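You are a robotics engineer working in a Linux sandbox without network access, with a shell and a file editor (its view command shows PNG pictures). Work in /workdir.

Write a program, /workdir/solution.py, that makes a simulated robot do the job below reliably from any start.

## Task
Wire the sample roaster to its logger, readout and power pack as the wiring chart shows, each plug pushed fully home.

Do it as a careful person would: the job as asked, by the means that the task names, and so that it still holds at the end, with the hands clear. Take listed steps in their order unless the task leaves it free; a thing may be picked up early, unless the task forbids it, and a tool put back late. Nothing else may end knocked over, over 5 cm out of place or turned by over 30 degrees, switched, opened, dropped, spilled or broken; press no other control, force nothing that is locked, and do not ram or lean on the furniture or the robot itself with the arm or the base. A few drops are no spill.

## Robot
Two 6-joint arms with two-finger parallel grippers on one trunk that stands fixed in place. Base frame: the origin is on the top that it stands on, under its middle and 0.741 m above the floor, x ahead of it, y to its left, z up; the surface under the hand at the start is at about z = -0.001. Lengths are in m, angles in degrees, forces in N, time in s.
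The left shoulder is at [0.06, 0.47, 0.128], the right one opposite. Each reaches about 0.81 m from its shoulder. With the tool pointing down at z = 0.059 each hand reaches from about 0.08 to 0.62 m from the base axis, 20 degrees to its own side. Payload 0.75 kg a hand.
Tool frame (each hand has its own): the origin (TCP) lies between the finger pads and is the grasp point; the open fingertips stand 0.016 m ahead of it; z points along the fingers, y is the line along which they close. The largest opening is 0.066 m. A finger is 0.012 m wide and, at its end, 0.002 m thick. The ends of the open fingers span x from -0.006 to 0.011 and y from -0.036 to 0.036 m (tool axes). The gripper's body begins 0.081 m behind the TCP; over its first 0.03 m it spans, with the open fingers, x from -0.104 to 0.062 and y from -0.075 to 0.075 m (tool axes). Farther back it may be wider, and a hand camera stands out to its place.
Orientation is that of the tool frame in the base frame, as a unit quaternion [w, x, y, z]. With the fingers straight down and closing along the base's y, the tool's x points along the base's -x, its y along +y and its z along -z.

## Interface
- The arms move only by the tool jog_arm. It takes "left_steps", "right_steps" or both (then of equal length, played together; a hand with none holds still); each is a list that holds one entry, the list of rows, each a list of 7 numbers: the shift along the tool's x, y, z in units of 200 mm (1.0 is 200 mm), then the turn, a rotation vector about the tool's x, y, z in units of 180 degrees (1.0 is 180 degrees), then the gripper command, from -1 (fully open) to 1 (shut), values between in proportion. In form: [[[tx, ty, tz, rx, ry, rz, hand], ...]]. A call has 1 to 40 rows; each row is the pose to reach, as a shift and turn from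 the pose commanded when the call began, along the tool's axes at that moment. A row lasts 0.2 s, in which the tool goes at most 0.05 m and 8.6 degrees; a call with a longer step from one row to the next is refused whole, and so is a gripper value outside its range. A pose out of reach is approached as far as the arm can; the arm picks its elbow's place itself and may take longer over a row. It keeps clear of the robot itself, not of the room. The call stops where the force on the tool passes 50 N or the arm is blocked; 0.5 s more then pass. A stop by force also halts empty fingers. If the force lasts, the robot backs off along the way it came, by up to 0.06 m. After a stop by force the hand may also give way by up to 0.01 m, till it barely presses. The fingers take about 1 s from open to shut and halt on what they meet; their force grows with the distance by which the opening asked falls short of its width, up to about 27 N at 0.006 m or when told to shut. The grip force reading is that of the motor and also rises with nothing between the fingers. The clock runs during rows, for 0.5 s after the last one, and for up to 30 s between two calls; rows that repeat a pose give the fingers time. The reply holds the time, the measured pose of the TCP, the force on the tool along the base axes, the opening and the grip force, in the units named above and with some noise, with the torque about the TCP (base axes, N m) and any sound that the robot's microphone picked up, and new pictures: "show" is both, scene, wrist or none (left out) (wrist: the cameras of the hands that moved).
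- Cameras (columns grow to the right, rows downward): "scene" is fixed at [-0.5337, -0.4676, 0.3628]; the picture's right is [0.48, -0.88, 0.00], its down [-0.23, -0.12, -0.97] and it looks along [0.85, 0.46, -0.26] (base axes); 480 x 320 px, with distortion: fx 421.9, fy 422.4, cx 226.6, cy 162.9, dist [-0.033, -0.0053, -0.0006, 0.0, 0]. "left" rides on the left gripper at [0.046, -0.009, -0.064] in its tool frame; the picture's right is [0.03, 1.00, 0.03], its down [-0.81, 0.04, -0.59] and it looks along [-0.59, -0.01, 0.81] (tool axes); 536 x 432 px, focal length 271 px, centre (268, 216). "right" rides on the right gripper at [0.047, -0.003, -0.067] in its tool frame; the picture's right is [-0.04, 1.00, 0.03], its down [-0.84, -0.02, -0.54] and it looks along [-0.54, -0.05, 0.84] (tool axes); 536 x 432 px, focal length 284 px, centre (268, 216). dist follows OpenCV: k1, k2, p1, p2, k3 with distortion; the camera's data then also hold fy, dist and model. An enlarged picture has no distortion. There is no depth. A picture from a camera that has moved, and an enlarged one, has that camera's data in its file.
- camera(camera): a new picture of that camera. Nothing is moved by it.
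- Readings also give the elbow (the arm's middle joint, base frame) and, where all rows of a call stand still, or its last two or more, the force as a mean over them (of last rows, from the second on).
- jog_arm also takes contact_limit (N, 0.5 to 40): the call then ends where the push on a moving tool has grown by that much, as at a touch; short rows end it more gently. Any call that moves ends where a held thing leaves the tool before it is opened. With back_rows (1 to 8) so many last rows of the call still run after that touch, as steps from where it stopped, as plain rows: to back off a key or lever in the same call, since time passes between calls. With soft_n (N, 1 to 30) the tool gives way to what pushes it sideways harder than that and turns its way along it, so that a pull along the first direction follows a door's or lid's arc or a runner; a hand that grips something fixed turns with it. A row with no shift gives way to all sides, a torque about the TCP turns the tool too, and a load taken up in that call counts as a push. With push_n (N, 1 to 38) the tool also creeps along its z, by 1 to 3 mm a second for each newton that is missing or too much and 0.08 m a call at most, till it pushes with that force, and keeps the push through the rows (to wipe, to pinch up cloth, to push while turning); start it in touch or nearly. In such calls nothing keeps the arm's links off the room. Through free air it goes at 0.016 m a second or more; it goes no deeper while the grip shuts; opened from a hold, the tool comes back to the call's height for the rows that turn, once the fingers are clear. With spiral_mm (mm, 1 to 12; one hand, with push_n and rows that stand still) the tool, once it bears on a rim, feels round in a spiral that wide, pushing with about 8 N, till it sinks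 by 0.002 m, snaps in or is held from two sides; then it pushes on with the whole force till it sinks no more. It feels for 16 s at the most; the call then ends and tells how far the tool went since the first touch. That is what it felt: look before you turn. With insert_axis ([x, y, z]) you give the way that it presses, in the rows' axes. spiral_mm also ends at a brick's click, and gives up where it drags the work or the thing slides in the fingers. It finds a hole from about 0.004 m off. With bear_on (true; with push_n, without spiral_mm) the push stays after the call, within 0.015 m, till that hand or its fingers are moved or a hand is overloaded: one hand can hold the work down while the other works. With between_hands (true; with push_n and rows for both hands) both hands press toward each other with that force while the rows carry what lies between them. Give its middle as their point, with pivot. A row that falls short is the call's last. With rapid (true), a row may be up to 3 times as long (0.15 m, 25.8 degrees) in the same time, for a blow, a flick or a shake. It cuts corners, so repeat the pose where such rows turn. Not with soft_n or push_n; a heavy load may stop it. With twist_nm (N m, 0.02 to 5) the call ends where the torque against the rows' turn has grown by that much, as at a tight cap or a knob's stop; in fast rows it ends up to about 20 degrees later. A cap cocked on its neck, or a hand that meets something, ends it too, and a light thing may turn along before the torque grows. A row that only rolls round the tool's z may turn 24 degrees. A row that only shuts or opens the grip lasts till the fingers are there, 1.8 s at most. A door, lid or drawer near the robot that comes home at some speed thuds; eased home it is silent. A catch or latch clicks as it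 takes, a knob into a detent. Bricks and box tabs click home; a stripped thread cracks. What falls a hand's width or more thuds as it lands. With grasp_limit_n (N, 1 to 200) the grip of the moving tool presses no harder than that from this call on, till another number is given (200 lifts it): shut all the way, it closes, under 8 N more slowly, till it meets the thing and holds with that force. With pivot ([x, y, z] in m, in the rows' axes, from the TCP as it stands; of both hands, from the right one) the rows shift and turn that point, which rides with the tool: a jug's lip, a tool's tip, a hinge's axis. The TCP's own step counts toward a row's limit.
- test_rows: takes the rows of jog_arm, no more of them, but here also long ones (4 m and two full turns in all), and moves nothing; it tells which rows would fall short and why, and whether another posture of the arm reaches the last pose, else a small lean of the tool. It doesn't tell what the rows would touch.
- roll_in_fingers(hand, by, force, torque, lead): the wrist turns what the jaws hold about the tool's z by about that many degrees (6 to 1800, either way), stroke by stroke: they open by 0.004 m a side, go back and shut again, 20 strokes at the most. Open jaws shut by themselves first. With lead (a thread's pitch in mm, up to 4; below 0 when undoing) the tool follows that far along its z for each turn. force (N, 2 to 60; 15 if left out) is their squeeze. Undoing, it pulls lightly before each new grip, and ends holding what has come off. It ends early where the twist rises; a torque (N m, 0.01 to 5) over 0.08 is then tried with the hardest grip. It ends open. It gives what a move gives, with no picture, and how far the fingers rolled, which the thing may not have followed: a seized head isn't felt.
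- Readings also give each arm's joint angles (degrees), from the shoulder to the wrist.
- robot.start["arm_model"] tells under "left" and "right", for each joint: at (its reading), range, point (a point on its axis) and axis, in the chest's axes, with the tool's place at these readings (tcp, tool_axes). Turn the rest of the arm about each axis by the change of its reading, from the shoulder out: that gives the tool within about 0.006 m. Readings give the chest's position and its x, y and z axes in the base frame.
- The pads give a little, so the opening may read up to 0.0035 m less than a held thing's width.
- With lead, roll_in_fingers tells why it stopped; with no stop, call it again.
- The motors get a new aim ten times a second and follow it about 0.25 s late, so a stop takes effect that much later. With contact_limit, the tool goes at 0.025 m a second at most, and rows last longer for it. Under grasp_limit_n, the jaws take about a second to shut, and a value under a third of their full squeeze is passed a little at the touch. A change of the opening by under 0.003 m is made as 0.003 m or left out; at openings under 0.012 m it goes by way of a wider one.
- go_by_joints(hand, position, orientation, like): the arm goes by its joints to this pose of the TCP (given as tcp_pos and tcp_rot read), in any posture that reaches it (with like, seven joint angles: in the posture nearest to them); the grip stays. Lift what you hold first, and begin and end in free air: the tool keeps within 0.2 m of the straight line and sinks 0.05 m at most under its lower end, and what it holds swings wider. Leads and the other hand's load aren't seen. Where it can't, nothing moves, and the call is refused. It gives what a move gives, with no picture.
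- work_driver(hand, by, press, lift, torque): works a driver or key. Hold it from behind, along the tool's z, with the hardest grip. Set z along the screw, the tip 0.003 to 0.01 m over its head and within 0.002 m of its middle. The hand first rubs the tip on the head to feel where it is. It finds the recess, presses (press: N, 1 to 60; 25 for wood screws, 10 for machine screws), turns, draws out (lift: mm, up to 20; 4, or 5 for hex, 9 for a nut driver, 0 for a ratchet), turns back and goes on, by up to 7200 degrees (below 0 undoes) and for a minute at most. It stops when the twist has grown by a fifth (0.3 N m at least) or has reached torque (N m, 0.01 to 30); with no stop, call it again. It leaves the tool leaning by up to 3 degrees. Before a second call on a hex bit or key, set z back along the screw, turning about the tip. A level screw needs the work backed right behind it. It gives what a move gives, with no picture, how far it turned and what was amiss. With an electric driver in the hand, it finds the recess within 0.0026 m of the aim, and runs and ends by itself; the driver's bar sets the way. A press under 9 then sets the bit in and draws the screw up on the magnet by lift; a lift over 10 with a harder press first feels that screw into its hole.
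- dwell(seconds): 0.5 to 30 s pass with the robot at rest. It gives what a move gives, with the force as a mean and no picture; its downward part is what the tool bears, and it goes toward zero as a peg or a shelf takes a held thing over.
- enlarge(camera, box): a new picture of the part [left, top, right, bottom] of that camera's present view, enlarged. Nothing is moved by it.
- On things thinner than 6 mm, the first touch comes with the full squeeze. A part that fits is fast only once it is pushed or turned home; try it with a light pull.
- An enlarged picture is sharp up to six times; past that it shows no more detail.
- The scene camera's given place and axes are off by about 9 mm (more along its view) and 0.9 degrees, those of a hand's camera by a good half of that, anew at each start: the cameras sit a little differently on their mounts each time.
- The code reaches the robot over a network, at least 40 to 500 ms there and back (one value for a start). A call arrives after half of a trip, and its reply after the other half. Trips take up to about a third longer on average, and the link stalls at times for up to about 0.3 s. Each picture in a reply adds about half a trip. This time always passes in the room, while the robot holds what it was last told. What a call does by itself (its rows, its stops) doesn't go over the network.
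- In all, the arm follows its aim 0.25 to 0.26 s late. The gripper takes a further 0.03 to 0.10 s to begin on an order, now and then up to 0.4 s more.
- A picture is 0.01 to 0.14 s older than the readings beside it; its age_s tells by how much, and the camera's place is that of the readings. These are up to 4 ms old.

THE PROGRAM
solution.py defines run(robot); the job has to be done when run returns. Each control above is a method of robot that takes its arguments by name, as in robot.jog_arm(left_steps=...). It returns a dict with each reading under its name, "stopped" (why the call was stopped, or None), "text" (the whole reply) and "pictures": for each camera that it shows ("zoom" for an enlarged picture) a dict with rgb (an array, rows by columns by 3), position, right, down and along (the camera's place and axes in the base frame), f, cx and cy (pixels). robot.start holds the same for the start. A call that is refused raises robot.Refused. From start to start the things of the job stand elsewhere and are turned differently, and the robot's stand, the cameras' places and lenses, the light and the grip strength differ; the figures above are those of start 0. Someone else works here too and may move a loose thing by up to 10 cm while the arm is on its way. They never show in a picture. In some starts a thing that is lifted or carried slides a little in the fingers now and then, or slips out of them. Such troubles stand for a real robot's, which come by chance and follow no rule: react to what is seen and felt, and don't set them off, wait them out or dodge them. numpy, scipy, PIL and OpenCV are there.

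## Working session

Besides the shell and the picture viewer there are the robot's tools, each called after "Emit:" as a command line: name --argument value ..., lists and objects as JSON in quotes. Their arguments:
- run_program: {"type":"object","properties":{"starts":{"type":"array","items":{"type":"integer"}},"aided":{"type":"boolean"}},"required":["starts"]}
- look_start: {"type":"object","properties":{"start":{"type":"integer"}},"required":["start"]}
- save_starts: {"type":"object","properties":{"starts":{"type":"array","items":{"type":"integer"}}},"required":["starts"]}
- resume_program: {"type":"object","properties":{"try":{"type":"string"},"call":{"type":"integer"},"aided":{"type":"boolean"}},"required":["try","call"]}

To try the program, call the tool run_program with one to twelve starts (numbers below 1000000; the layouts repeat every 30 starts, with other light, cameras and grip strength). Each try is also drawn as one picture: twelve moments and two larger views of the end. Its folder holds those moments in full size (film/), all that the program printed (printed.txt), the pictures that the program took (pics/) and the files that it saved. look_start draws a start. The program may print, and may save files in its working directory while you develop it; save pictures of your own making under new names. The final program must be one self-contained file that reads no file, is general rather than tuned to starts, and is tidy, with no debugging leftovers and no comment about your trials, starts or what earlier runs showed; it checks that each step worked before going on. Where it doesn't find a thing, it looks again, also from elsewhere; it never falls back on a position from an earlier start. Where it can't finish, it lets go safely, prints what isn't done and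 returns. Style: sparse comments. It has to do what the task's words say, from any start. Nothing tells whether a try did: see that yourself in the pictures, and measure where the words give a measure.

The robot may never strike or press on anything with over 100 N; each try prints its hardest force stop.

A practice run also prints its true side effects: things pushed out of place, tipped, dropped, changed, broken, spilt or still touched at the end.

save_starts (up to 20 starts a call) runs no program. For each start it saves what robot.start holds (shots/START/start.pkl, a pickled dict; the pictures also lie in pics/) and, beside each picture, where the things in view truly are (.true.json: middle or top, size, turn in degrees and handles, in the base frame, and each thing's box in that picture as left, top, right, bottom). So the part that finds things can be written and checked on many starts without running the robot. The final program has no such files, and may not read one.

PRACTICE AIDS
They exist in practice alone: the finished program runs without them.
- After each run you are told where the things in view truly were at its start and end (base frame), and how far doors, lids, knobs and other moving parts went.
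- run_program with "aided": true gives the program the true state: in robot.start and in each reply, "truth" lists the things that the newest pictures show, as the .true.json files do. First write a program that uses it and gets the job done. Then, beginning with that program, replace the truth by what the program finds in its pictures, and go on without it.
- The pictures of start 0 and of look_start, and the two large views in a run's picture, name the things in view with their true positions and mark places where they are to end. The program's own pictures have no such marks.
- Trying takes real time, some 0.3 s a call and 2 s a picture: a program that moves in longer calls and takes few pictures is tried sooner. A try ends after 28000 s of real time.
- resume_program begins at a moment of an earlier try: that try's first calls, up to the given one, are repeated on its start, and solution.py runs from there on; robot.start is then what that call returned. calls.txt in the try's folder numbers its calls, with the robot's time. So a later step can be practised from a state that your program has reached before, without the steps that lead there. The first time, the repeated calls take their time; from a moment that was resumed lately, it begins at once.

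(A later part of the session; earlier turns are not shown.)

```bash
cd /workdir && cat dev/p4_plugs.py dev/p5_survey.py
```

```text
# ---------------------------------------------------------------- plugs and leads

# A plug's frame lies in the middle of its body, with x toward the tip.
BODY = np.array([0.01416, 0.008, 0.00616])
ROUNDING = 0.0016
PIN_LENGTH = {'jack': 0.013, 'barrel': 0.009, 'usb': 0.009}
CORNERS = np.array(list(itertools.product((-1, 1), repeat=3)), float)
RELIEF = np.array([[-0.014, 0.0035], [-0.024, 0.0025]])


def outline(view, frame, scale):
    """Points on the plug's skeleton (its frame) that make up its silhouette, their radii and outward normals."""
    corners = CORNERS * (BODY - ROUNDING)
    pixels = view.project(apply(frame, corners * scale))
    hull = cv2.convexHull(pixels.astype(np.float32), returnPoints=False).ravel()
    per_metre = scale * view.f / ((frame[:3, 3] - view.place) @ view.pose[:3, 2])
    root, end = view.project(apply(frame, np.outer(RELIEF[:, 0], [scale, 0, 0])))
    back = unit(end - root)
    across = np.array([-back[1], back[0]])
    result = []
    for a, b in zip(hull, np.roll(hull, -1)):
        along = unit(pixels[b] - pixels[a])
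        normal = np.array([along[1], -along[0]])
        normal *= np.sign(normal @ (pixels[a] - pixels.mean(0)))
        for part in np.linspace(0.02, 0.98, 2 + int(norm(pixels[b] - pixels[a]) / per_metre / 0.0009)):
            off = pixels[a] + part * (pixels[b] - pixels[a]) + normal * ROUNDING * per_metre - root
            if abs(off @ across) > 0.0043 * per_metre or off @ back < -0.002 * per_metre:
                result.append((*(corners[a] + part * (corners[b] - corners[a])), ROUNDING, *normal))
    for part, side in itertools.product(np.linspace(0.1, 0.95, 8), (1, -1)):
        x, radius = RELIEF[0] + part * (RELIEF[1] - RELIEF[0])
        place = root + part * (end - root) + side * across * radius * per_metre
        if cv2.pointPolygonTest(pixels[hull].astype(np.float32), tuple(place), True) < -0.002 * per_metre:
            result.append((x, 0, 0, radius, *(side * across)))
    result = np.array(result)
    return result[:, :3], result[:, 3], result[:, 4:], per_metre


def outline_pixels(view, frame, scale, points, radii, normals):
    places = apply(frame, points * scale)
    return view.project(places) + normals * (radii * scale * view.f / ((places - view.place) @ view.pose[:3, 2]))[:, None]


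def plug_likeness(view, frame, scale, free):
    """For each pixel, how much more its colour is found within the expected silhouette than round it."""
    *edge, per_metre = outline(view, frame, scale)
    body = np.zeros(free.shape, np.uint8)
    cv2.fillConvexPoly(body, cv2.convexHull(outline_pixels(view, frame, scale, *edge).astype(np.int32)), 1)
    depth = (cv2.distanceTransform(body, cv2.DIST_L2, 3) - cv2.distanceTransform(1 - body, cv2.DIST_L2, 3)) / per_metre
    red, green, blue = cv2.split(np.log(cv2.GaussianBlur(view.rgb, (0, 0), 0.7) + np.float32(12)))
    bins = [np.clip(value, 0, 47).astype(int) for value in
            (24 + (red - green) * 13, 24 + (blue - green) * 10, (np.maximum(green, np.maximum(red, blue)) - 2.6) * 15)]
    inside, outside = np.zeros((2, 48, 48, 48))
    for counts, region in ((inside, (depth > 0.0008) & (free > 0)), (outside, (depth < -0.001) & (depth > -0.012))):
        np.add.at(counts, tuple(value[region] for value in bins), 1 / max(region.sum(), 1))
    inside, outside = ndimage.gaussian_filter(inside, (1, 1, 1.8)), ndimage.gaussian_filter(outside, 0.6)
    return (inside / (inside + outside + 2e-6))[tuple(bins)].astype(np.float32)


def find_edges(view, likeness, free, frame, scale, reach):
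    """Where the silhouette truly runs, within reach of where the frame puts it."""
    points, radii, normals, per_metre = outline(view, frame, scale)
    pixels = outline_pixels(view, frame, scale, points, radii, normals)
    step = 0.0001
    across = np.arange(-reach - 0.0012, reach + 0.00125, step) * per_metre
    grid = pixels[:, None] + normals[:, None] * across[:, None]
    strips = [grid + normals[:, None, ::-1] * [1, -1] * shift * per_metre for shift in np.linspace(-4e-4, 4e-4, 5)]
    colour, like = (np.mean([sample(image, strip) for strip in strips], axis=0) for image in (view.rgb, likeness))
    contrast = norm(ndimage.gaussian_filter1d(colour, max(1.2, 0.8 / per_metre / step), axis=1, order=1))
    like = ndimage.uniform_filter1d(like, 9, axis=1)
    fall = np.maximum(np.roll(like, 6, 1) - np.roll(like, -6, 1), 0)
    shading = ndimage.grey_opening(contrast, (1, 21))
    score = ((contrast - 0.8 * shading) / (contrast.max(1, keepdims=True) + 0.5) * (fall + 0.1))[:, 12:-12]
    best, each = score.argmax(1), np.arange(len(points))
    peak = np.maximum(score - 0.7 * score.max(1, keepdims=True), 1e-9) * (np.abs(np.arange(score.shape[1]) - best[:, None]) < 4)
    found = pixels + normals * (peak @ across[12:-12] / peak.sum(1))[:, None]
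    visible = sample(free, (pixels - normals * 0.0012 * per_metre)[None])[0] > 0
    # An edge with one strong hue on both sides lies between two faces of the plug.
    within, beyond = (np.diff(np.log(colour[each, best + 12 + shift] + 12)) for shift in (-8, 10))
    inner = (norm(within) > 0.6) & (norm(beyond) > 0.85 * norm(within)) & ((unit(within) * unit(beyond)).sum(1) > 0.97)
    strength = score[each, best] * np.where(inner, 0.1, 1)
    return points[visible], radii[visible], normals[visible], found[visible], strength[visible], per_metre


def fit_outline(views, frame, variant, scale, spread, reach):
    frees = [view.clear(0) for view in views]

    def model(values):
        change = values * spread
        return frame @ pose(turn(change[3:]), change[:3]) @ variant

    def misses(values):
        trial = model(values)
        return np.concatenate([((outline_pixels(view, trial, scale, *edge[:3]) - edge[3]) * edge[2]).sum(1) / edge[5]
                               for view, edge in zip(views, edges)])

    values = np.zeros(6)
    for count, part in enumerate((1, 1, 0.6, 0.4, 0.2, 0.1)):
        if min(apply(inverse(view.pose), model(values)[:3, 3])[2] for view in views) < 0.045:
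            return frame, 0.0
        if count % 2 == 0:
            likes = [plug_likeness(view, model(values), scale, free) for view, free in zip(views, frees)]
        within = max(reach * part, 0.0008)
        edges = [find_edges(*each, model(values), scale, within) for each in zip(views, likes, frees)]
        strength = np.concatenate([edge[4] for edge in edges])
        if len(strength) < 15:
            return frame, 0.0
        miss, change = misses(values), np.zeros(6)
        slope = np.array([(misses(values + 1e-3 * axis) - miss) / 1e-3 for axis in np.eye(6)]).T
        for tolerance in within * np.array([1, 0.6, 0.4, 0.3, 0.3, 0.3]):
            weight = np.minimum(strength, 0.5) / (1 + ((miss + slope @ change) / tolerance) ** 2) / (0.4 * within) ** 2
            change = -np.linalg.solve(slope.T * weight @ slope + np.eye(6), slope.T @ (weight * miss) + values)
        values = values + change
    return model(values), float(np.mean((np.abs(misses(values)) < 0.0004) & (strength > 0.12)))


def fit_plug(views, frame, scale, spread, variants, reach=0.005, doubt=lambda fitted: 0):
    """Fits the plug's silhouette. Returns its frame and the share of the silhouette that fits.

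    spread: how far shift and turn may be off. variants: other shifts and turns to begin from.
    doubt: how much more of the silhouette an unlikely frame has to fit.
    """
    best, merit = None, -np.inf
    for variant in [np.zeros(6), *variants]:
        fitted, share = fit_outline(views, frame, pose(turn(variant[3:]), variant[:3]), scale, np.array(spread), reach)
        if share - doubt(fitted) > merit + 0.06:
            best, merit = (fitted, share), share - doubt(fitted)
        if merit > 0.88:
            break
    return best


def either_way(**amounts):
    """Variants for fit_plug that differ from its frame in one respect each."""
    axes = dict(zip(('x', 'y', 'z', 'roll', 'pitch', 'yaw'), np.eye(6)))
    return [sign * amount * axes[name] for name, amount in amounts.items() for sign in (1, -1)]


class Top:
    """The bench as one view shows it, from above: a millimetre a cell, rows along x and columns along y."""

    def __init__(self, view, level, white, fronts):
        self.view, self.level = view, level
        self.corner = np.r_[np.round(view.place[:2] - 0.3, 3), level]
        self.places = self.corner + np.dstack([*np.mgrid[:600, :600], np.zeros((600, 600))]) / 1000
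        pixels, arrow = view.project(self.places), self.places - view.place
        free = cv2.erode(view.clear(), disc(2), borderValue=0)
        in_view = np.uint8((sample(free, pixels) > 0) & (-arrow[..., 2] > 0.55 * norm(arrow)))
        self.room = cv2.distanceTransform(np.pad(in_view, 1), cv2.DIST_L2, 3)[1:-1, 1:-1] / 1000
        self.bench = (apply(inverse(fronts), self.places)[..., 0] < -0.002) & (norm(self.places[..., :2]) > MAST_FOOT)
        self.seen = (in_view > 0) & self.bench
        rgb = sample(cv2.GaussianBlur(view.rgb, (0, 0), 0.6), pixels) * self.seen[..., None].astype(np.float32)
        fill = cv2.blur(rgb, (61, 61)) / (cv2.blur(np.float32(self.seen), (61, 61)) + 1e-4)[..., None]
        ground = cv2.medianBlur(np.where(self.seen[..., None], rgb, fill).astype(np.uint8), 55)
        red, green, blue = cv2.split(np.log((rgb + 15) / (ground + np.float32(15))))
        hue, saturation, value = cv2.split(cv2.cvtColor(np.float32(rgb / white), cv2.COLOR_RGB2HSV))
        glare = (rgb[..., :2].min(2) > 240) & (green > 0.1)
        self.leads = dict(zip(COLOURS, self.seen & (value > 35) & np.array([
            ((hue < 18) | (hue > 335)) & (saturation > 0.37) & (red - green > 0.23),
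            (hue > 30) & (hue < 74) & ((saturation > 0.45) | (saturation > 0.3) & (green - blue > 0.15))
            & (green + 0.4 * np.maximum(green - blue - 0.3, 0) > 0.22) | glare & (blue < 0.33) & (rgb[..., 2] < 200),
            (hue > 85) & (hue < 175) & (saturation > 0.26) & (green - red > 0.25),
            (hue > 195) & (hue < 260) & (saturation > 0.36) & (blue - red > 0.4),
            (saturation < 0.3) & ((green > 0.22) | glare) & (blue > 0.33)])))

    def shows(self, places, margin):
        cells = np.clip(np.round((places - self.corner)[..., :2] * 1000).astype(int), 0, 599)
        return self.room[cells[..., 0], cells[..., 1]] > margin

    def plugs(self, colour):
        """Rough frames of the plugs of this colour, each with how well its shape agrees."""
        mask = self.leads[colour].astype(np.uint8)
        others = np.any([self.leads[other] for other in COLOURS if other != colour], axis=0).astype(np.uint8)
        mask |= cv2.morphologyEx(mask, cv2.MORPH_CLOSE, disc(4)) & cv2.dilate(others, disc(1))
        thick = cv2.morphologyEx(cv2.morphologyEx(mask, cv2.MORPH_CLOSE, disc(1)), cv2.MORPH_OPEN, disc(4))
        bulky = cv2.dilate(cv2.erode(mask, disc(14)), disc(18))
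        signed = np.pad(np.float32(2.0 * mask - 1) * self.seen, 50)
        found = []
        for column, row in cv2.connectedComponentsWithStats(thick)[3][1:].astype(int):
            middle, trials = self.places[row, column], []
            for yaw in range(0, 360, 8):
                frame, shape = level_pose(middle, yaw), np.zeros((81, 81), np.uint8)
                for part in (CORNERS * (BODY - 0.0005), CORNERS * [0.008, 0.0018, 0.001] - [0.021, 0, 0]):
                    cells = (self.view.onto(self.view.project(apply(frame, part)), middle, UP) - middle) * 1000 + 40
                    cv2.fillConvexPoly(shape, cv2.convexHull(np.round(cells[:, 1::-1]).astype(np.int32)), 1)
                template = np.float32(1.5 * shape - 0.5 * cv2.dilate(shape, disc(4)))
                match = cv2.matchTemplate(signed[row:row + 101, column:column + 101], template, cv2.TM_CCORR)
                shift = np.array(np.unravel_index(match.argmax(), match.shape)) - 10
                trials.append((match.max() / np.abs(template).sum(), yaw, *shift))
            score, yaw, x, y = max(trials)
            if score > 0.45 and not bulky[row, column]:
                found.append((score, level_pose(middle + [x / 1000, y / 1000, 0], yaw)))
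        return found


def paper_colour(views, chart):
    """The colour that white has in these views."""
    sheet, seen = mosaic(views, plane_grid(chart, 0.1, -0.1, 0.07, -0.07, 0.002))
    colours = sheet[seen & (sheet.max(2) < 252)]
    if len(colours) < 100:
        return np.ones(3)
    colours = colours[colours.min(1) >= np.median(colours.min(1))]
    return np.median(colours / colours.mean(1, keepdims=True), axis=0)


# ---------------------------------------------------------------- the workplace

# Tool poses (place, yaw, lean, spin) well above the bench that turn every joint, for the calibration.
FIRST_LOOKS = {
    'right': [(0.25, -0.20, 0.24, 0, 35, 0), (0.27, -0.05, 0.20, -20, 20, 0), (0.30, -0.05, 0.14, -25, 55, -30),
              (0.29, -0.20, 0.20, -15, 65, -80), (0.24, -0.20, 0.12, 15, 50, 0), (0.28, -0.29, 0.15, 25, 35, 20)],
    'left': [(0.26, 0.12, 0.24, -20, 35, 0), (0.25, 0.02, 0.22, -10, 20, 0), (0.30, 0.06, 0.15, -5, 60, 70),
             (0.22, 0.08, 0.12, -30, 55, 0), (0.28, 0.18, 0.13, -20, 45, 0), (0.29, 0.21, 0.20, -50, 40, -30)]}
BENCH_LOOKS = [(0.25, 0.08), (0.13, 0.1), (0.16, 0.28), (0.33, 0.24)]
SOCKET_HEIGHT, SOCKET_PITCH = 0.0322, 0.0418
# Rail, bracket, camera and wrist, as boxes in the tool's frame.
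HAND = np.array([[[-25, -75, -95], [25, 75, -72]], [[-104, -23, -135], [0, 23, -95]],
                 [[25, -24, -110], [64, 24, -58]], [[-35, -40, -230], [35, 40, -95]]]) / 1000


def wireframe(corners):
    return np.concatenate([np.linspace(a, b, 12) for a, b in itertools.combinations(corners, 2)])


class Workplace:
    """The fixed things, and how the hands get about between them."""

    def __init__(self, arms, fronts, chart, sockets, white):
        self.arms, self.fronts, self.chart, self.sockets, self.white = arms, fronts, chart, sockets, white
        self.ahead, self.yaw = fronts[:3, 0], heading(fronts[:3, 0])
        self.row = apply(inverse(fronts), [socket.place for socket in sockets])
        self.scale = np.sort(-np.diff(self.row[:, 1]))[:4].mean() / SOCKET_PITCH
        self.level = np.median(self.row[:, 2]) - SOCKET_HEIGHT * self.scale
        self.finger = np.concatenate([wireframe(part) for part in FINGER])
        self.body = np.concatenate([wireframe(box.mean(0) + CORNERS * (box[1] - box[0]) / 2) for box in HAND])
        self.busy = None

    def local(self, points):
        """Places as depth behind the instruments' fronts, distance to the left and height above the bench."""
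        x, y, z = apply(inverse(self.fronts), points).T
        return np.array([x - np.interp(y, self.row[::-1, 1], self.row[::-1, 0]), y, z - self.level]).T

    def clearance(self, arm, q, opening):
        """How near the hand comes to instruments, chart, seated plugs, the arms' bases and the mast."""
        tool, _, joints = arm.chain(q + arm.offset)
        finger = self.finger + [0, opening / 2, 0]
        points = apply(tool, np.concatenate([finger, finger * [1, -1, 1], self.body]))
        local, roaster = self.local(points), self.row[:3, 1].mean()
        boxes = [([0, self.row[-1, 1] - 0.042, -1], [1, self.row[0, 1] + 0.042, 0.066]),
                 ([0.036, roaster - 0.07, 0], [1, roaster + 0.07, 0.3])]
        boxes += [([-0.04, y - 0.009, 0.024], [0, y + 0.009, 0.039])
                  for socket, y in zip(self.sockets, self.row[:, 1]) if socket.filled]
        gaps = [norm(np.maximum(np.maximum(low - local, local - high), 0)).min() for low, high in boxes]
        for other, (radius, top) in itertools.product(self.arms, ((0.108, 0.13), (0.085, 0.22))):
            gaps.append(np.maximum(norm((points - other.points[0])[:, :2]) - radius, points[:, 2] - top).min())
        for (x, y, z), radius in ((points.T, MAST_FOOT), (np.linspace(joints[2], joints[4], 20).T, 0.095)):
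            gaps.append(np.hypot(x + 0.3 * np.maximum(z - 0.08, 0), y).min() - radius)
        return min(*gaps, -apply(inverse(self.chart), points)[:, 0].max() - 0.01)

    def admits(self, arm, tool, opening, margin, reserve=4):
        q = arm.solve(tool, reserve)
        return q is not None and self.clearance(arm, q, opening) > margin

    def raised(self, arm, tool, height, back):
        """The pose brought at least that high and that far from the fronts, and into reach."""
        x, _, z = self.local(tool[:3, 3])
        tool = shifted(tool, max(height - z, 0) * UP - max(back + x, 0) * self.ahead)
        out = unit((tool[:3, 3] - arm.points[0]) * [1, 1, 0])
        for length, way in itertools.product(np.arange(0, 0.11, 0.01), (out, -out, unit(out + UP), UP)):
            if self.admits(arm, shifted(tool, length * way), arm.width, 0.012, 2):
                return shifted(tool, length * way)
        return tool

    def take_way(self, arm, ways, opening, step):
        """Goes along the first of the lists of poses that keeps clear of everything."""
        best, widest = None, 0.0
        ends = [arm.tool(), ways[0][-1]]
        for way in ways:
            if all(arm.solve(tool) is not None for tool in way):
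                gap = min([self.clearance(arm, q, opening) for q in arm.plan(way, 0.02)
                           if min(np.abs(arm.tool(q) - end).max() for end in ends) > 0.03] + [0.012])
                if gap > widest:
                    best, widest = way, gap
                if gap >= 0.012:
                    break
        if best is None:
            raise Trouble(f'the {arm.name} hand has no clear way')
        arm.go(*best, step=step)

    def travel(self, arm, goal, opening):
        """Takes the empty hand to a pose, over the leads, once the other arm is out of the way."""
        if self.busy not in (None, arm):
            self.retire()
        self.busy, start = arm, arm.tool()
        ways = [[self.raised(arm, start, height, -1), self.raised(arm, start, height, back),
                 self.raised(arm, goal, height, back), self.raised(arm, goal, height, -1), goal]
                for height, back in ((0.1, -1), (0.1, 0.1), (0.14, 0.17))]
        widest, arm.opening = max(arm.opening, opening), opening
        self.take_way(arm, ways, widest, 0.035)

    def face(self, place, arm, dips, distances, aside=0):
        """Brings a camera to look at a place, this arm's if it can. Returns the arm, or None."""
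        for arm in sorted(self.arms, key=lambda other: other is not arm):
            for dip, distance, turned in itertools.product(dips, distances, (aside, -25, 25, -55, -90)):
                tool = watch_pose(arm, place, self.yaw + turned * arm.side, dip, distance, 16)
                if self.admits(arm, tool, WIDE, 0.015) and (dip > 60 or abs(turned) < 30):
                    self.travel(arm, tool, WIDE)
                    return arm
        return None

    def retire(self):
        if self.busy:
            self.travel(self.busy, parked(self.busy), WIDE)
            self.busy = None


def parked(arm):
    return tool_pose((0.24, arm.side * 0.42, 0.2), -arm.side * 15, -5)


def watch(arm, target, yaw, dip, distance, drops):
    """A list with the view of target from about that way, or an empty one if the arm cannot get there."""
    for aside, drop in itertools.product((0, -15, 15, -30, 30, -45), drops):
        tool = watch_pose(arm, target, yaw + aside * arm.side, dip, distance, drop)
        if arm.solve(tool) is not None:
            arm.go(tool)
            return [arm.look()]
    return []


def survey(arms):
    """Calibrates the arms and reads chart and labels. Returns the workplace and views of the bench."""
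    left, right = arms
    far, above, near, reading = [], [], [], []
    left.go(parked(left))
    for shift in (0.0, -0.03, 0.02):
        try:
            for arm in (right, left):
                for x, y, z, *angles in FIRST_LOOKS[arm.name]:
                    arm.go(tool_pose((x, y + arm.side * abs(shift), z), *angles))
                    far.append(arm.look())
                for x, y in BENCH_LOOKS:
                    arm.go(tool_pose((x, arm.side * (y + abs(shift)), 0.25), 0, -18))
                    above.append(arm.look())
                arm.go(parked(arm))
            (chart, on_chart), (fronts, _) = chart_and_fronts(calibrate(arms, far + above + reading))
            middle = np.mean(np.percentile(apply(inverse(fronts), on_chart)[:, 1], [1, 99])) + shift
            yaw, centre = heading(fronts[:3, 0]), apply(inverse(chart), apply(fronts, [0, middle, 0]))[1]
            for y in np.arange(0.22, 0.47, 0.06):
                near += watch(left, apply(fronts, [0, middle + y, 0.03]), yaw, 28, 0.17, (20, 0))
            left.go(parked(left))
            for y in np.arange(0.2, -0.29, -0.06):
                near += watch(right, apply(fronts, [0, middle + y, 0.03]), yaw, 28, 0.17, (20, 0))
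            for y in (-0.16, -0.08, 0.02, 0.12):
                target = apply(chart, [0, centre + y, (0.16 + shift - chart[2, 3]) / chart[2, 2]])
                reading += watch(right, target, yaw, 22, 0.3, (8, -8))
            right.go(parked(right))
            points = calibrate(arms, far + above + near + reading)
            keep('far', far); keep('above', above); keep('near', near); keep('reading', reading); keep('cal', cal=[(a.offset, a.mount) for a in arms], points=points)
            return interpret(arms, points, near, reading + far), above
        except Trouble as trouble:
            last = trouble
            log('survey', trouble)
            for arm in arms:
                arm.go(parked(arm))
    raise last


def interpret(arms, points, socket_views, chart_views):
    (chart, _), (fronts, _) = chart_and_fronts(points)
    sockets = assign(read_chart(chart_views, chart), find_sockets(socket_views, fronts))
    return Workplace(arms, fronts, chart, sockets, {arm: paper_colour([view for view in chart_views if view.arm is arm], chart) for arm in arms})
```

```bash
cd /workdir && cat dev/p6_bench.py && sed -n 1,260p dev/p7_job.py
```

```text
# ---------------------------------------------------------------- what lies on the bench

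CORD_RADIUS = 0.0022


def rolled(frame, angle):
    return frame @ pose(turn([angle, 0, 0]))


def patch(rear, front, right, left, step=0.001):
    x, y = np.mgrid[rear:front + step / 2:step, right:left + step / 2:step].reshape(2, -1)
    return np.c_[x, y, np.zeros_like(x)]


FOOTPRINT = patch(-0.012, 0.012, -0.007, 0.007)


class Plug:
    def __init__(self, colour, frame):
        self.colour, self.frame = colour, frame

    @property
    def place(self):
        return self.frame[:3, 3]

    def upright(self):
        """The frame for gripping: y across the two sides that stand steepest, and not far from level."""
        roll = np.arctan2(self.frame[2, 1], self.frame[2, 2])
        return rolled(self.frame, np.clip((roll + np.pi / 4) % (np.pi / 2) - np.pi / 4, -0.2, 0.2) - roll)


class Bench:
    """The loose plugs, and a map of the leads' colours with a millimetre a cell, as last seen."""

    CORNER = np.array([-0.6, -1.0])

    def __init__(self, work, views):
        self.work, self.plugs, self.mistakes = work, [], []
        self.marks = np.zeros((1800, 2000), np.uint8)
        self.recent, self.lost_at = [], {}
        for view in views:
            self.note(view)

    def marks_at(self, places, colour):
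        """Which of the places the lead of this colour takes up, and which the other leads."""
        cells = np.round((places[..., :2] - self.CORNER) * 1000).astype(int)
        marks = self.marks[cells[..., 0], cells[..., 1]]
        own = marks == COLOURS.index(colour) + 1
        return own, (marks > 0) & ~own

    def clutter(self, frame, area, colour):
        return self.marks_at(apply(frame, area), colour)[1].mean()

    def loose(self, colour):
        return [plug for plug in self.plugs if plug.colour == colour]

    def in_range(self, places, colour):
        """Where a loose plug of this colour can be at all."""
        ends = [socket for socket in self.work.sockets if socket.colour == colour]
        aside = np.min([np.abs((places - socket.place) @ self.work.fronts[:3, 1]) for socket in ends], axis=0)
        return (aside < 0.48) & np.all([norm(places - socket.place) < 0.55 for socket in ends if socket.filled], axis=0)

    def trace(self, plug, length):
        """Frames 5 mm apart along the plug's cord, with x toward the plug."""
        line = patch(-0.014, -0.002, -0.001, 0.001)
        flanks = np.r_[line + [0, 0.007, 0], line - [0, 0.007, 0]]
        frames = [level_pose(apply(plug.frame, [-0.017, 0, 0]), heading(plug.frame[:3, 0]))]
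        sure = covered = 0
        while len(frames) * 0.005 <= length and len(frames) < sure + 5 + min(covered, 5):
            trials = []
            for bend in (0, -7, 7, -15, 15, -25, 25, -38, 38):
                frame = frames[-1] @ level_pose((0, 0, 0), bend)
                on, beside = (self.marks_at(apply(frame, area), plug.colour)[0].mean() for area in (line, flanks))
                trials.append((on - beside - abs(bend) / 200, frame))
            merit, frame = max(trials, key=lambda trial: trial[0])
            frames[-1:] = frame, shifted(frame, -0.005 * frame[:3, 0])
            if merit > 0.35:
                sure, covered = len(frames) - 1, 0
            else:
                covered += self.clutter(frame, line, plug.colour) > 0.3
        return frames[:sure]

    def mark(self, view, height):
        top = Top(view, self.work.level + height, self.work.white[view.arm], self.work.fronts)
        row, column = np.round((top.corner[:2] - self.CORNER) * 1000).astype(int)
        marks = self.marks[row:row + 600, column:column + 600]
        marks[top.seen] = 0
        for number, colour in enumerate(COLOURS):
            marks[top.leads[colour]] = number + 1
        return top

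    def note(self, view):
        work, top = self.work, self.mark(view, BODY[2])
        expected = [plug for plug in self.plugs if top.shows(plug.place, 0.03)]
        self.plugs = [plug for plug in self.plugs if plug not in expected]
        seated = [(socket.colour, view.onto(view.project(socket.place - BODY[0] * work.ahead), top.corner, UP))
                  for socket in work.sockets if socket.filled]
        for colour in COLOURS:
            for _, frame in sorted(top.plugs(colour), key=lambda found: -found[0]):
                known = seated + self.mistakes + [(plug.colour, plug.place) for plug in self.plugs]
                if not top.shows(frame[:3, 3], 0.014) or not self.in_range(frame[:3, 3], colour) or any(
                        other == colour and norm(place - frame[:3, 3]) < 0.016 for other, place in known):
                    continue
                both = [Plug(colour, frame @ level_pose((0, 0, 0), flip)) for flip in (0, 180)]
                cords = [len(self.trace(plug, 0.03)) or min(len(self.trace(plug, 0.055)), 3) for plug in both]
                if max(cords) >= 3:
                    self.plugs.append(both[np.argmax(cords)])
        for plug in expected:
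            if all(norm(other.place - plug.place) > 0.025 for other in self.loose(plug.colour)):
                own, others = np.mean(self.marks_at(apply(plug.frame, FOOTPRINT), plug.colour), axis=1)
                if own > max(0.45 * (1 - others), 0.1):
                    self.plugs.append(plug)
                else:
                    self.lost_at[plug.colour] = plug.place
        self.recent.append(top)
        keep('top', [view], plugs=[(p.colour, p.frame) for p in self.plugs])

    def get_above(self, place, arm=None, aside=0):
        """Brings a camera over a place. Returns the arm, or None."""
        work = self.work
        arm = arm or (work.busy if abs(place[1]) < 0.15 else None) or work.arms[0 if place[1] > 0 else 1]
        return (work.face(place, arm, (82, 72, 95, 108, 62), (0.22, 0.18), aside)
                or work.face(place, arm, (72, 62, 52, 45), (0.15, 0.18, 0.22), aside))

    def look_down(self, place, arm=None, aside=0):
        arm = self.get_above(place, arm, aside)
        if arm:
            self.note(arm.look())
        return arm

    def search(self, colour, looks):
        """Follows the lead of this colour over the bench until its loose plugs are known."""
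        work = self.work
        ends = [socket for socket in work.sockets if socket.colour == colour]
        places = apply(work.fronts, patch(-0.575, -0.025, -0.8, 0.8, 0.05)) + (work.level + BODY[2]) * UP
        places = places[(places[:, 0] > -0.06) & (np.abs(places[:, 1]) < np.where(places[:, 0] < 0.15, 0.38, 0.6))]
        places = places[self.in_range(places, colour)]
        for _ in range(looks):
            for top in self.recent:
                places = places[~top.shows(places, 0.04)]
            if len(self.loose(colour)) >= sum(not socket.filled for socket in ends) or not len(places):
                return
            seated = [socket.place for socket in ends if socket.filled]
            hints = seated + [self.lost_at.get(colour, [0.25, 0, 0])]
            lead = np.concatenate([top.places[::2, ::2][top.leads[colour][::2, ::2]] for top in self.recent] + [hints])
            along = np.minimum(norm(lead - seated[0]), 0.35) if seated else 0
            place = places[np.exp(along / 0.06 - norm(places[:, None] - lead) / 0.02).sum(1).argmax()]
            log('search', colour, place)
            places = places[norm(places - place) > 0]
            self.look_down(place)

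    def inspect(self, plug, arm, aside):
        """Looks closely at where the plug was last seen, and returns it as it lies now."""
        for _ in range(3):
            arm = self.look_down(plug.place, arm, aside)
            near = [other for other in self.loose(plug.colour) if norm(other.place - plug.place) < 0.12]
            if not arm or not near:
                self.plugs = [other for other in self.plugs if other is not plug]
                raise Trouble(f'the {plug.colour} plug is no longer where it was')
            before, plug = plug, min(near, key=lambda other: norm(other.place - plug.place))
            if norm(plug.place - before.place) < 0.03:
                break
        view = arm.look(plug.place, 0.08)
        toward = apply(inverse(plug.frame), view.place)
        variants = either_way(y=0.002) + either_way(roll=np.pi / 2)[:1]
        variants += [np.r_[unit(toward) * height, 0, 0, 0] for height in (0.012, 0.026)]
        frame, share = fit_plug([view], plug.frame, self.work.scale, (0.004, 0.004, 0.0015, 0.1, 0.1, 0.12), variants)
        log('inspect', plug.colour, frame[:3, 3], round(heading(frame[:3, 0])), round(share, 2), 'd', self.work.local(frame[:3, 3])[::2].round(3))
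        keep('inspect', [view], plug=frame, scale=self.work.scale, first=plug.frame)
        if share >= 0.4:
            plug.frame = frame
        elif self.clutter(plug.frame, FOOTPRINT, plug.colour) < 0.3:
            self.plugs.remove(plug)
            self.mistakes.append((plug.colour, plug.place))
            raise Trouble(f'what looked like a {plug.colour} plug is none')
        return plug


# ---------------------------------------------------------------- planning

# The fingers' openings round a cord, across a plug and from end to end of its body.
ROUND_CORD, STRADDLE, END_TO_END = 0.02, 0.025, 0.038
LEAD_LENGTH = 0.38
# The fingers' ends and the room between them, with a margin; y is in parts of half the opening.
JAWS = np.array([(x, y, FINGERTIP[2] - up) for up in np.arange(0, 0.04, 0.003) for y in np.linspace(-1.35, 1.35, 23)
                 for x in np.arange(-0.004 - 0.44 * up, 0.0105 + 0.26 * up, 0.0015)])
SPOT = patch(-0.03, 0.035, -0.025, 0.025, 0.002)
SPINE = patch(-0.022, 0.012, -0.004, 0.004)


def grip_pose(lean, shift, reverse=False):
    """The tool in the frame of the plug that it holds."""
    tool = tool_pose((0, 0, 0), 180 * reverse, lean)
    return shifted(tool, [shift, 0, 0.0008] - apply(tool, FINGERTIP))


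def roll_in_hand(held):
    return np.arctan2(-held[1, 2], held[1, 1])


def wrapped(angle, middle=0):
    return middle + (angle - middle + 180) % 360 - 180


def swing(arm, held, start, goal):
    """By how many degrees the held plug turns about the vertical between two joint postures."""
    headings = [heading(arm.tool(q)[:3, :3] @ held[:3, 0]) for q in np.linspace(start, goal, 9)]
    return wrapped(np.diff(headings)).sum()


class Planner:
    """Chooses the order, the grips and the places."""

    def __init__(self, work, bench):
        self.work, self.bench = work, bench
        self.visits, self.tried = [], []
        for colour in COLOURS:
            self.begin(colour)

    def begin(self, colour):
        for socket, winding in zip(self.sockets(colour, True, False), (110, -110)):
            socket.plug, socket.winding, socket.tows = None, winding, 0

    def sockets(self, colour, *filled):
        return [socket for socket in self.work.sockets if socket.colour == colour and socket.filled in filled]

    def outermost(self, sockets):
        return max(sockets, key=lambda socket: abs(self.work.local(socket.place)[1] - self.work.row[:, 1].mean()))

    def tip(self, socket):
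        return np.array([(BODY[0] + PIN_LENGTH[socket.kind]) * self.work.scale, 0, 0])

    def aim(self, socket, held, place):
        """The tool's pose with the tip of the held plug at that place in the socket's frame."""
        roll = roll_in_hand(held)
        held = rolled(held, -np.pi * np.round(roll / np.pi) if socket.kind == 'usb' else -roll)
        return socket.frame @ pose(place=place - self.tip(socket)) @ inverse(held)

    def can_seat(self, arm, held, socket, margin=0.003, reserve=4):
        far, home = (self.aim(socket, held, [depth, 0, 0]) for depth in (-0.024, PIN_LENGTH[socket.kind] + margin))
        return (abs(home[2, 1]) < 0.6 and -0.1 < home[:3, 2] @ self.work.ahead < 0.75
                and arm.solve(far, reserve) is not None and self.work.admits(arm, home, STRADDLE, 0.001, reserve))

    def winding(self, frame, socket):
        """The plug's heading from straight ahead, counted the way round that leaves no loop in its lead."""
        return wrapped(heading(frame[:3, 0]) - self.work.yaw, np.clip(socket.winding, -170, 170))

    def turns_right(self, arm, start, held, socket, tool, winding=0):
        """Whether the wrist turns the plug the right way round between a posture and a pose of that winding."""
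        goal = arm.solve(tool)
        now = self.winding(arm.tool(start) @ held, socket)
        return goal is not None and abs(now + swing(arm, held, start, goal) - winding) < 90

    def can_carry(self, arm, start, held, socket):
        return self.turns_right(arm, start, held, socket, self.aim(socket, held, [-0.024, 0, 0]))

    def seating_grips(self, socket):
        grips = itertools.product(self.work.arms, [grip_pose(lean, -0.003) for lean in range(10, 45, 5)])
        return [(arm, grip) for arm, grip in grips if self.can_seat(arm, inverse(grip), socket)]

    def arm_for(self, socket):
        able = [arm for arm, _ in self.seating_grips(socket)]
        return max(self.work.arms, key=lambda arm: able.count(arm) - norm(arm.points[0] - socket.place))

    def course(self, plug, socket):
        """Roughly how the plug's lead will run once the plug is in the socket."""
        mates = [other.frame for other in self.bench.loose(plug.colour) if other is not plug]
        seated = [apply(each.frame, [[-0.02, 0, 0], [-0.2, 0, 0]]) for each in self.sockets(plug.colour, True)]
        ends = seated + [apply(frame, [[-0.02, 0, 0], [-0.12, 0, 0]]) for frame in mates + [plug.frame]]
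        controls = np.r_[apply(socket.frame, [[-0.02, 0, 0], [-0.2, 0, 0]]), ends[0][::-1]]
        t = np.linspace(0, 1, 40)
        return np.c_[(1 - t) ** 3, 3 * t * (1 - t) ** 2, 3 * t ** 2 * (1 - t), t ** 3] @ controls

    def socket_for(self, plug):
        """A plug stays meant for the same socket; at first, that on the side to which its end of the lead points."""
        sockets, plugs = self.sockets(plug.colour, False), self.bench.loose(plug.colour)
        for socket, other in itertools.permutations(sockets, 2):
            apart = [norm(each.place - socket.plug.place) for each in plugs if socket.plug]
            if min(apart, default=1) < 0.12:
                return socket if plug is plugs[np.argmin(apart)] else other
        cord = self.bench.trace(plug, 0.2)
        pointing = plug.place - cord[-1][:3, 3] if cord else plug.frame[:3, 0]
        return sockets[0 if pointing @ self.work.fronts[:3, 1] > 0 else -1]

    def next_pair(self):
        """The lead nearest to the instruments first, unless it would then lie on other loose plugs.

        A lead's outer socket comes before its inner one, which draws the lead out from among the others.
        """
        work, pairs = self.work, []
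        for plug in self.bench.plugs:
            sockets = self.sockets(plug.colour, False)
            if not sockets:
                continue
            distance = min(-work.local(each.place)[0] for each in self.bench.loose(plug.colour))
            socket = self.socket_for(plug)
            outer = self.outermost(sockets)
            course = self.course(plug, socket)
            risk = sum(np.exp(-(norm((course - other.place)[:, :2]).min() / 0.04) ** 2)
                       for other in self.bench.plugs if other.colour != plug.colour)
            early = socket is not outer and outer.setbacks < 2
            waits = len(self.sockets(socket.waits_for, False)) > 1
            cost = distance + 0.15 * risk + 0.05 * (socket.setbacks + len(sockets)) + 0.5 * (early or waits)
            pairs.append((cost, plug, socket))
        if not pairs:
            self.bench.mistakes, self.bench.recent = [], []
            raise Trouble('no plug is found for the sockets that are left')
        return min(pairs, key=lambda pair: pair[0])[1:]

    def hindrance(self, tool, opening, colour, own_width):
        """How much of the room that the fingers need is taken up by leads."""
        points = JAWS * [1, opening / 2, 1]
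        height = np.interp(self.work.local(tool[:3, 3])[0], [-0.12, -0.06], [0.014, 0.03])
        points = points[apply(tool, points)[:, 2] < self.work.level + height]
        own, others = self.bench.marks_at(apply(tool, points), colour)
        return np.mean(others | own & (np.abs(points[:, 1]) > own_width / 2 + 0.005)) if len(points) else 0.0

    def visit(self, plug):
        """Counts a go at this plug. Returns how many were made before while it lay here."""
        self.visits.append((plug.colour, plug.place))
        return sum(colour == plug.colour and norm(place - plug.place) < 0.02 for colour, place in self.visits) - 1

    def exposed(self, plug):
        """Whether any cords beside the plug lie flat on the bench, where the fingertips pass over them."""
        return (self.bench.clutter(plug.upright(), SPINE, plug.colour) < 0.02
                and all(norm(other.place - plug.place) > 0.04 for other in self.bench.plugs if other is not plug)
                and all(norm(socket.place - plug.place) > 0.11 for socket in self.work.sockets if socket.filled))

    def gripping(self, plug, socket, tolerance):
        """The best arm and grip, by preference one that also suits the socket; None if there is none."""
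        tried = [choice for colour, place, choice in self.tried
                 if colour == plug.colour and norm(place - plug.place) < 0.02]
        options, favourite = [], self.arm_for(socket)
        margin, winding = 0.004 + 0.002 * min(len(tried), 3), self.winding(plug.frame, socket)
        tolerance, weight = (0.25, 2.5) if self.exposed(plug) and not tried else (tolerance, 10)
        for choice in itertools.product(self.work.arms, (30, 25, 35, 20, 40, 15, 10, 0, -15, -25),
                                        (0, -0.004, 0.003, -0.008, 0.008), (False, True)):
            arm, lean, shift, reverse = choice
            grip = grip_pose(lean, shift, reverse)
            tool = plug.upright() @ grip
            hindrance = self.hindrance(tool, STRADDLE, plug.colour, 2 * BODY[1])
            if hindrance > tolerance or tool[2, 0] < -0.72 or not all(
                    self.work.admits(arm, shifted(tool, up * UP), STRADDLE, margin, 3) for up in (0, 0.04)):
                continue
            q, held, detour = arm.solve(tool), inverse(tool) @ plug.frame, 0
            if reverse or not self.can_seat(arm, held, socket) or not self.can_carry(arm, q, held, socket):
                halfway = level_pose(plug.place + 0.04 * UP, self.work.yaw + winding / 2) @ grip
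                detour = 1 if self.turns_right(arm, q, held, socket, halfway, winding / 2) else 1.7
            elif not all(self.can_seat(arm, pose(turn([0, slip, 0]) @ held[:3, :3], held[:3, 3]), socket, 0, 0)
                         for slip in (-0.13, 0.13)):
                detour = 0.15
            again = sum((arm is other[0]) * (0.2 + 0.2 * (abs(lean - other[1]) < 8)) + 0.2 * (shift == other[2])
                        for other in tried)
            options.append((weight * hindrance + abs(lean - 27) / 80 + abs(shift) * 25 + 0.05 * (arm is not favourite)
                            + detour + 0.2 * reverse + again, choice, hindrance))
        if not options:
            return None
        cost, choice, hindrance = min(options, key=lambda option: option[0])
        log('grip', round(cost, 2), choice[0].name, *choice[1:], 'winding', round(winding), 'hind', round(hindrance, 3))
        self.tried.append((plug.colour, plug.place, choice))
        return choice[0], grip_pose(*choice[1:])

    def within_cord(self, place, origin, colour, length):
        """Whether a point of a lead that is plugged in at its other end can be taken from origin to that place."""
        return all(norm(place - socket.place) < max(length, norm(origin - socket.place) - 0.01)
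                   for socket in self.sockets(colour, True))

    def spot_cost(self, spot, origin, socket):
        """What speaks against leaving the socket's plug there."""
        place = spot[:3, 3]
        x, y, _ = self.work.local(place)
        if x > -0.06 or y > self.work.row[0, 1] or not self.within_cord(place, origin, socket.colour, 0.24):
            return np.inf
        return 0.2 * norm(place - socket.place) + 3 * self.bench.clutter(spot, SPOT, socket.colour)

    def within_grasp(self, spot, arm, grip):
        return all(self.work.admits(arm, spot @ level_pose(lift * UP, turned) @ grip, STRADDLE, 0.008)
                   for turned, lift in ((20, 0.05), (-20, 0.05), (0, 0)))

    def resting_pose(self, arm, held, socket, near):
        """Where to lay the held plug so that it can be taken to its socket: the tool's pose and the plug's."""
        work, now, roll = self.work, arm.tool() @ held, roll_in_hand(held)
        square = rolled(held, -roll)
        square = rolled(square, np.pi * (square[2, 2] > 0))
        tilts = [0]
        if socket.kind == 'usb' and abs(np.sin(roll)) > 0.4:
            tilts = sorted((0.8, -0.8), key=lambda tilt: round(abs(np.sin(roll + tilt)), 1), reverse=socket.lays % 2)
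        spots, yaw = [], self.winding(now, socket)
        for x, y in patch(-0.28, -0.08, -0.24, 0.24, 0.025)[:, :2] + [0, work.local(near)[1]]:
            place = apply(work.fronts, [x, y, work.level + BODY[2] * work.scale])
            for winding in yaw * np.array([1, 0.6, 0.3, 0]):
                spot = level_pose(place, work.yaw + winding)
                cost = self.spot_cost(spot, now[:3, 3], socket) + 0.5 * norm(place - near)
                cost += 0.6 * min(socket.lays, 1) * abs((place - socket.place) @ work.fronts[:3, 1])
                if cost < np.inf:
                    spots.append((cost + abs(winding) / 2000, spot, winding))
        seating = self.seating_grips(socket)

        def ready(spot):
            return any(self.within_grasp(spot, other, grip)
                       and self.can_carry(other, other.solve(spot @ grip), inverse(grip), socket)
                       for other, grip in seating)

        def reachable(spot):
            return any(self.within_grasp(spot, other, grip_pose(0, 0)) for other in work.arms)

        for suits, urge in ((ready, 0), (reachable, 1)):
            spots.sort(key=lambda entry: entry[0] + urge * (abs(entry[2]) / 300 + norm(entry[1][:3, 3] - socket.place)))
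            for (_, spot, winding), tilt in itertools.product(spots, tilts):
                tool = shifted(rolled(spot, tilt), (0.014 if tilt else 0.002) * UP) @ inverse(square)
                if (work.admits(arm, tool, STRADDLE, 0.01) and self.turns_right(arm, arm.q, held, socket, tool, winding)
                        and suits(spot)):
                    log('  spot', suits.__name__, round(yaw), round(winding), tilt)
                    return tool, spot
        raise Trouble(f'there is no free spot for the {socket.colour} plug')

    def snare(self, plug):
        """How far along the plug's cord it meets a lead that lifting the plug may hook it with, and which lead."""
        own, crossings = self.sockets(plug.colour, True, False), [(0.0, '')]
        cord, spot = self.bench.trace(plug, 0.16), patch(-0.003, 0.004, -0.001, 0.001)
        for colour in COLOURS:
            apart = [other.place[1] - socket.place[1] for other in self.sockets(colour, True, False) for socket in own]
            if min(apart) > 0.06 or max(apart) < -0.06:
                crossings += [(0.005 * number, colour) for number, frame in enumerate(cord, 1)
                              if self.bench.marks_at(apply(frame, spot), colour)[0].mean() > 0.3]
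        return max(crossings)

    def towing(self, plug, socket, beyond=0.0):
        """An arm, where it takes the plug's cord, where it pulls it to and where the plug will be; or None.

        beyond: how far along the cord the place lies that the plug has to get past.
        """
        work, options, holds = self.work, [], {}
        for number, frame in list(enumerate(self.bench.trace(plug, 0.25)))[1 + round(beyond / 0.005)::2]:
            hold, tail = frame[:3, 3], 0.017 + 0.005 * number
            for aside, length in itertools.product(range(-90, 91, 30), (0.04, 0.06, 0.09, 0.12, 0.16, 0.21)):
```

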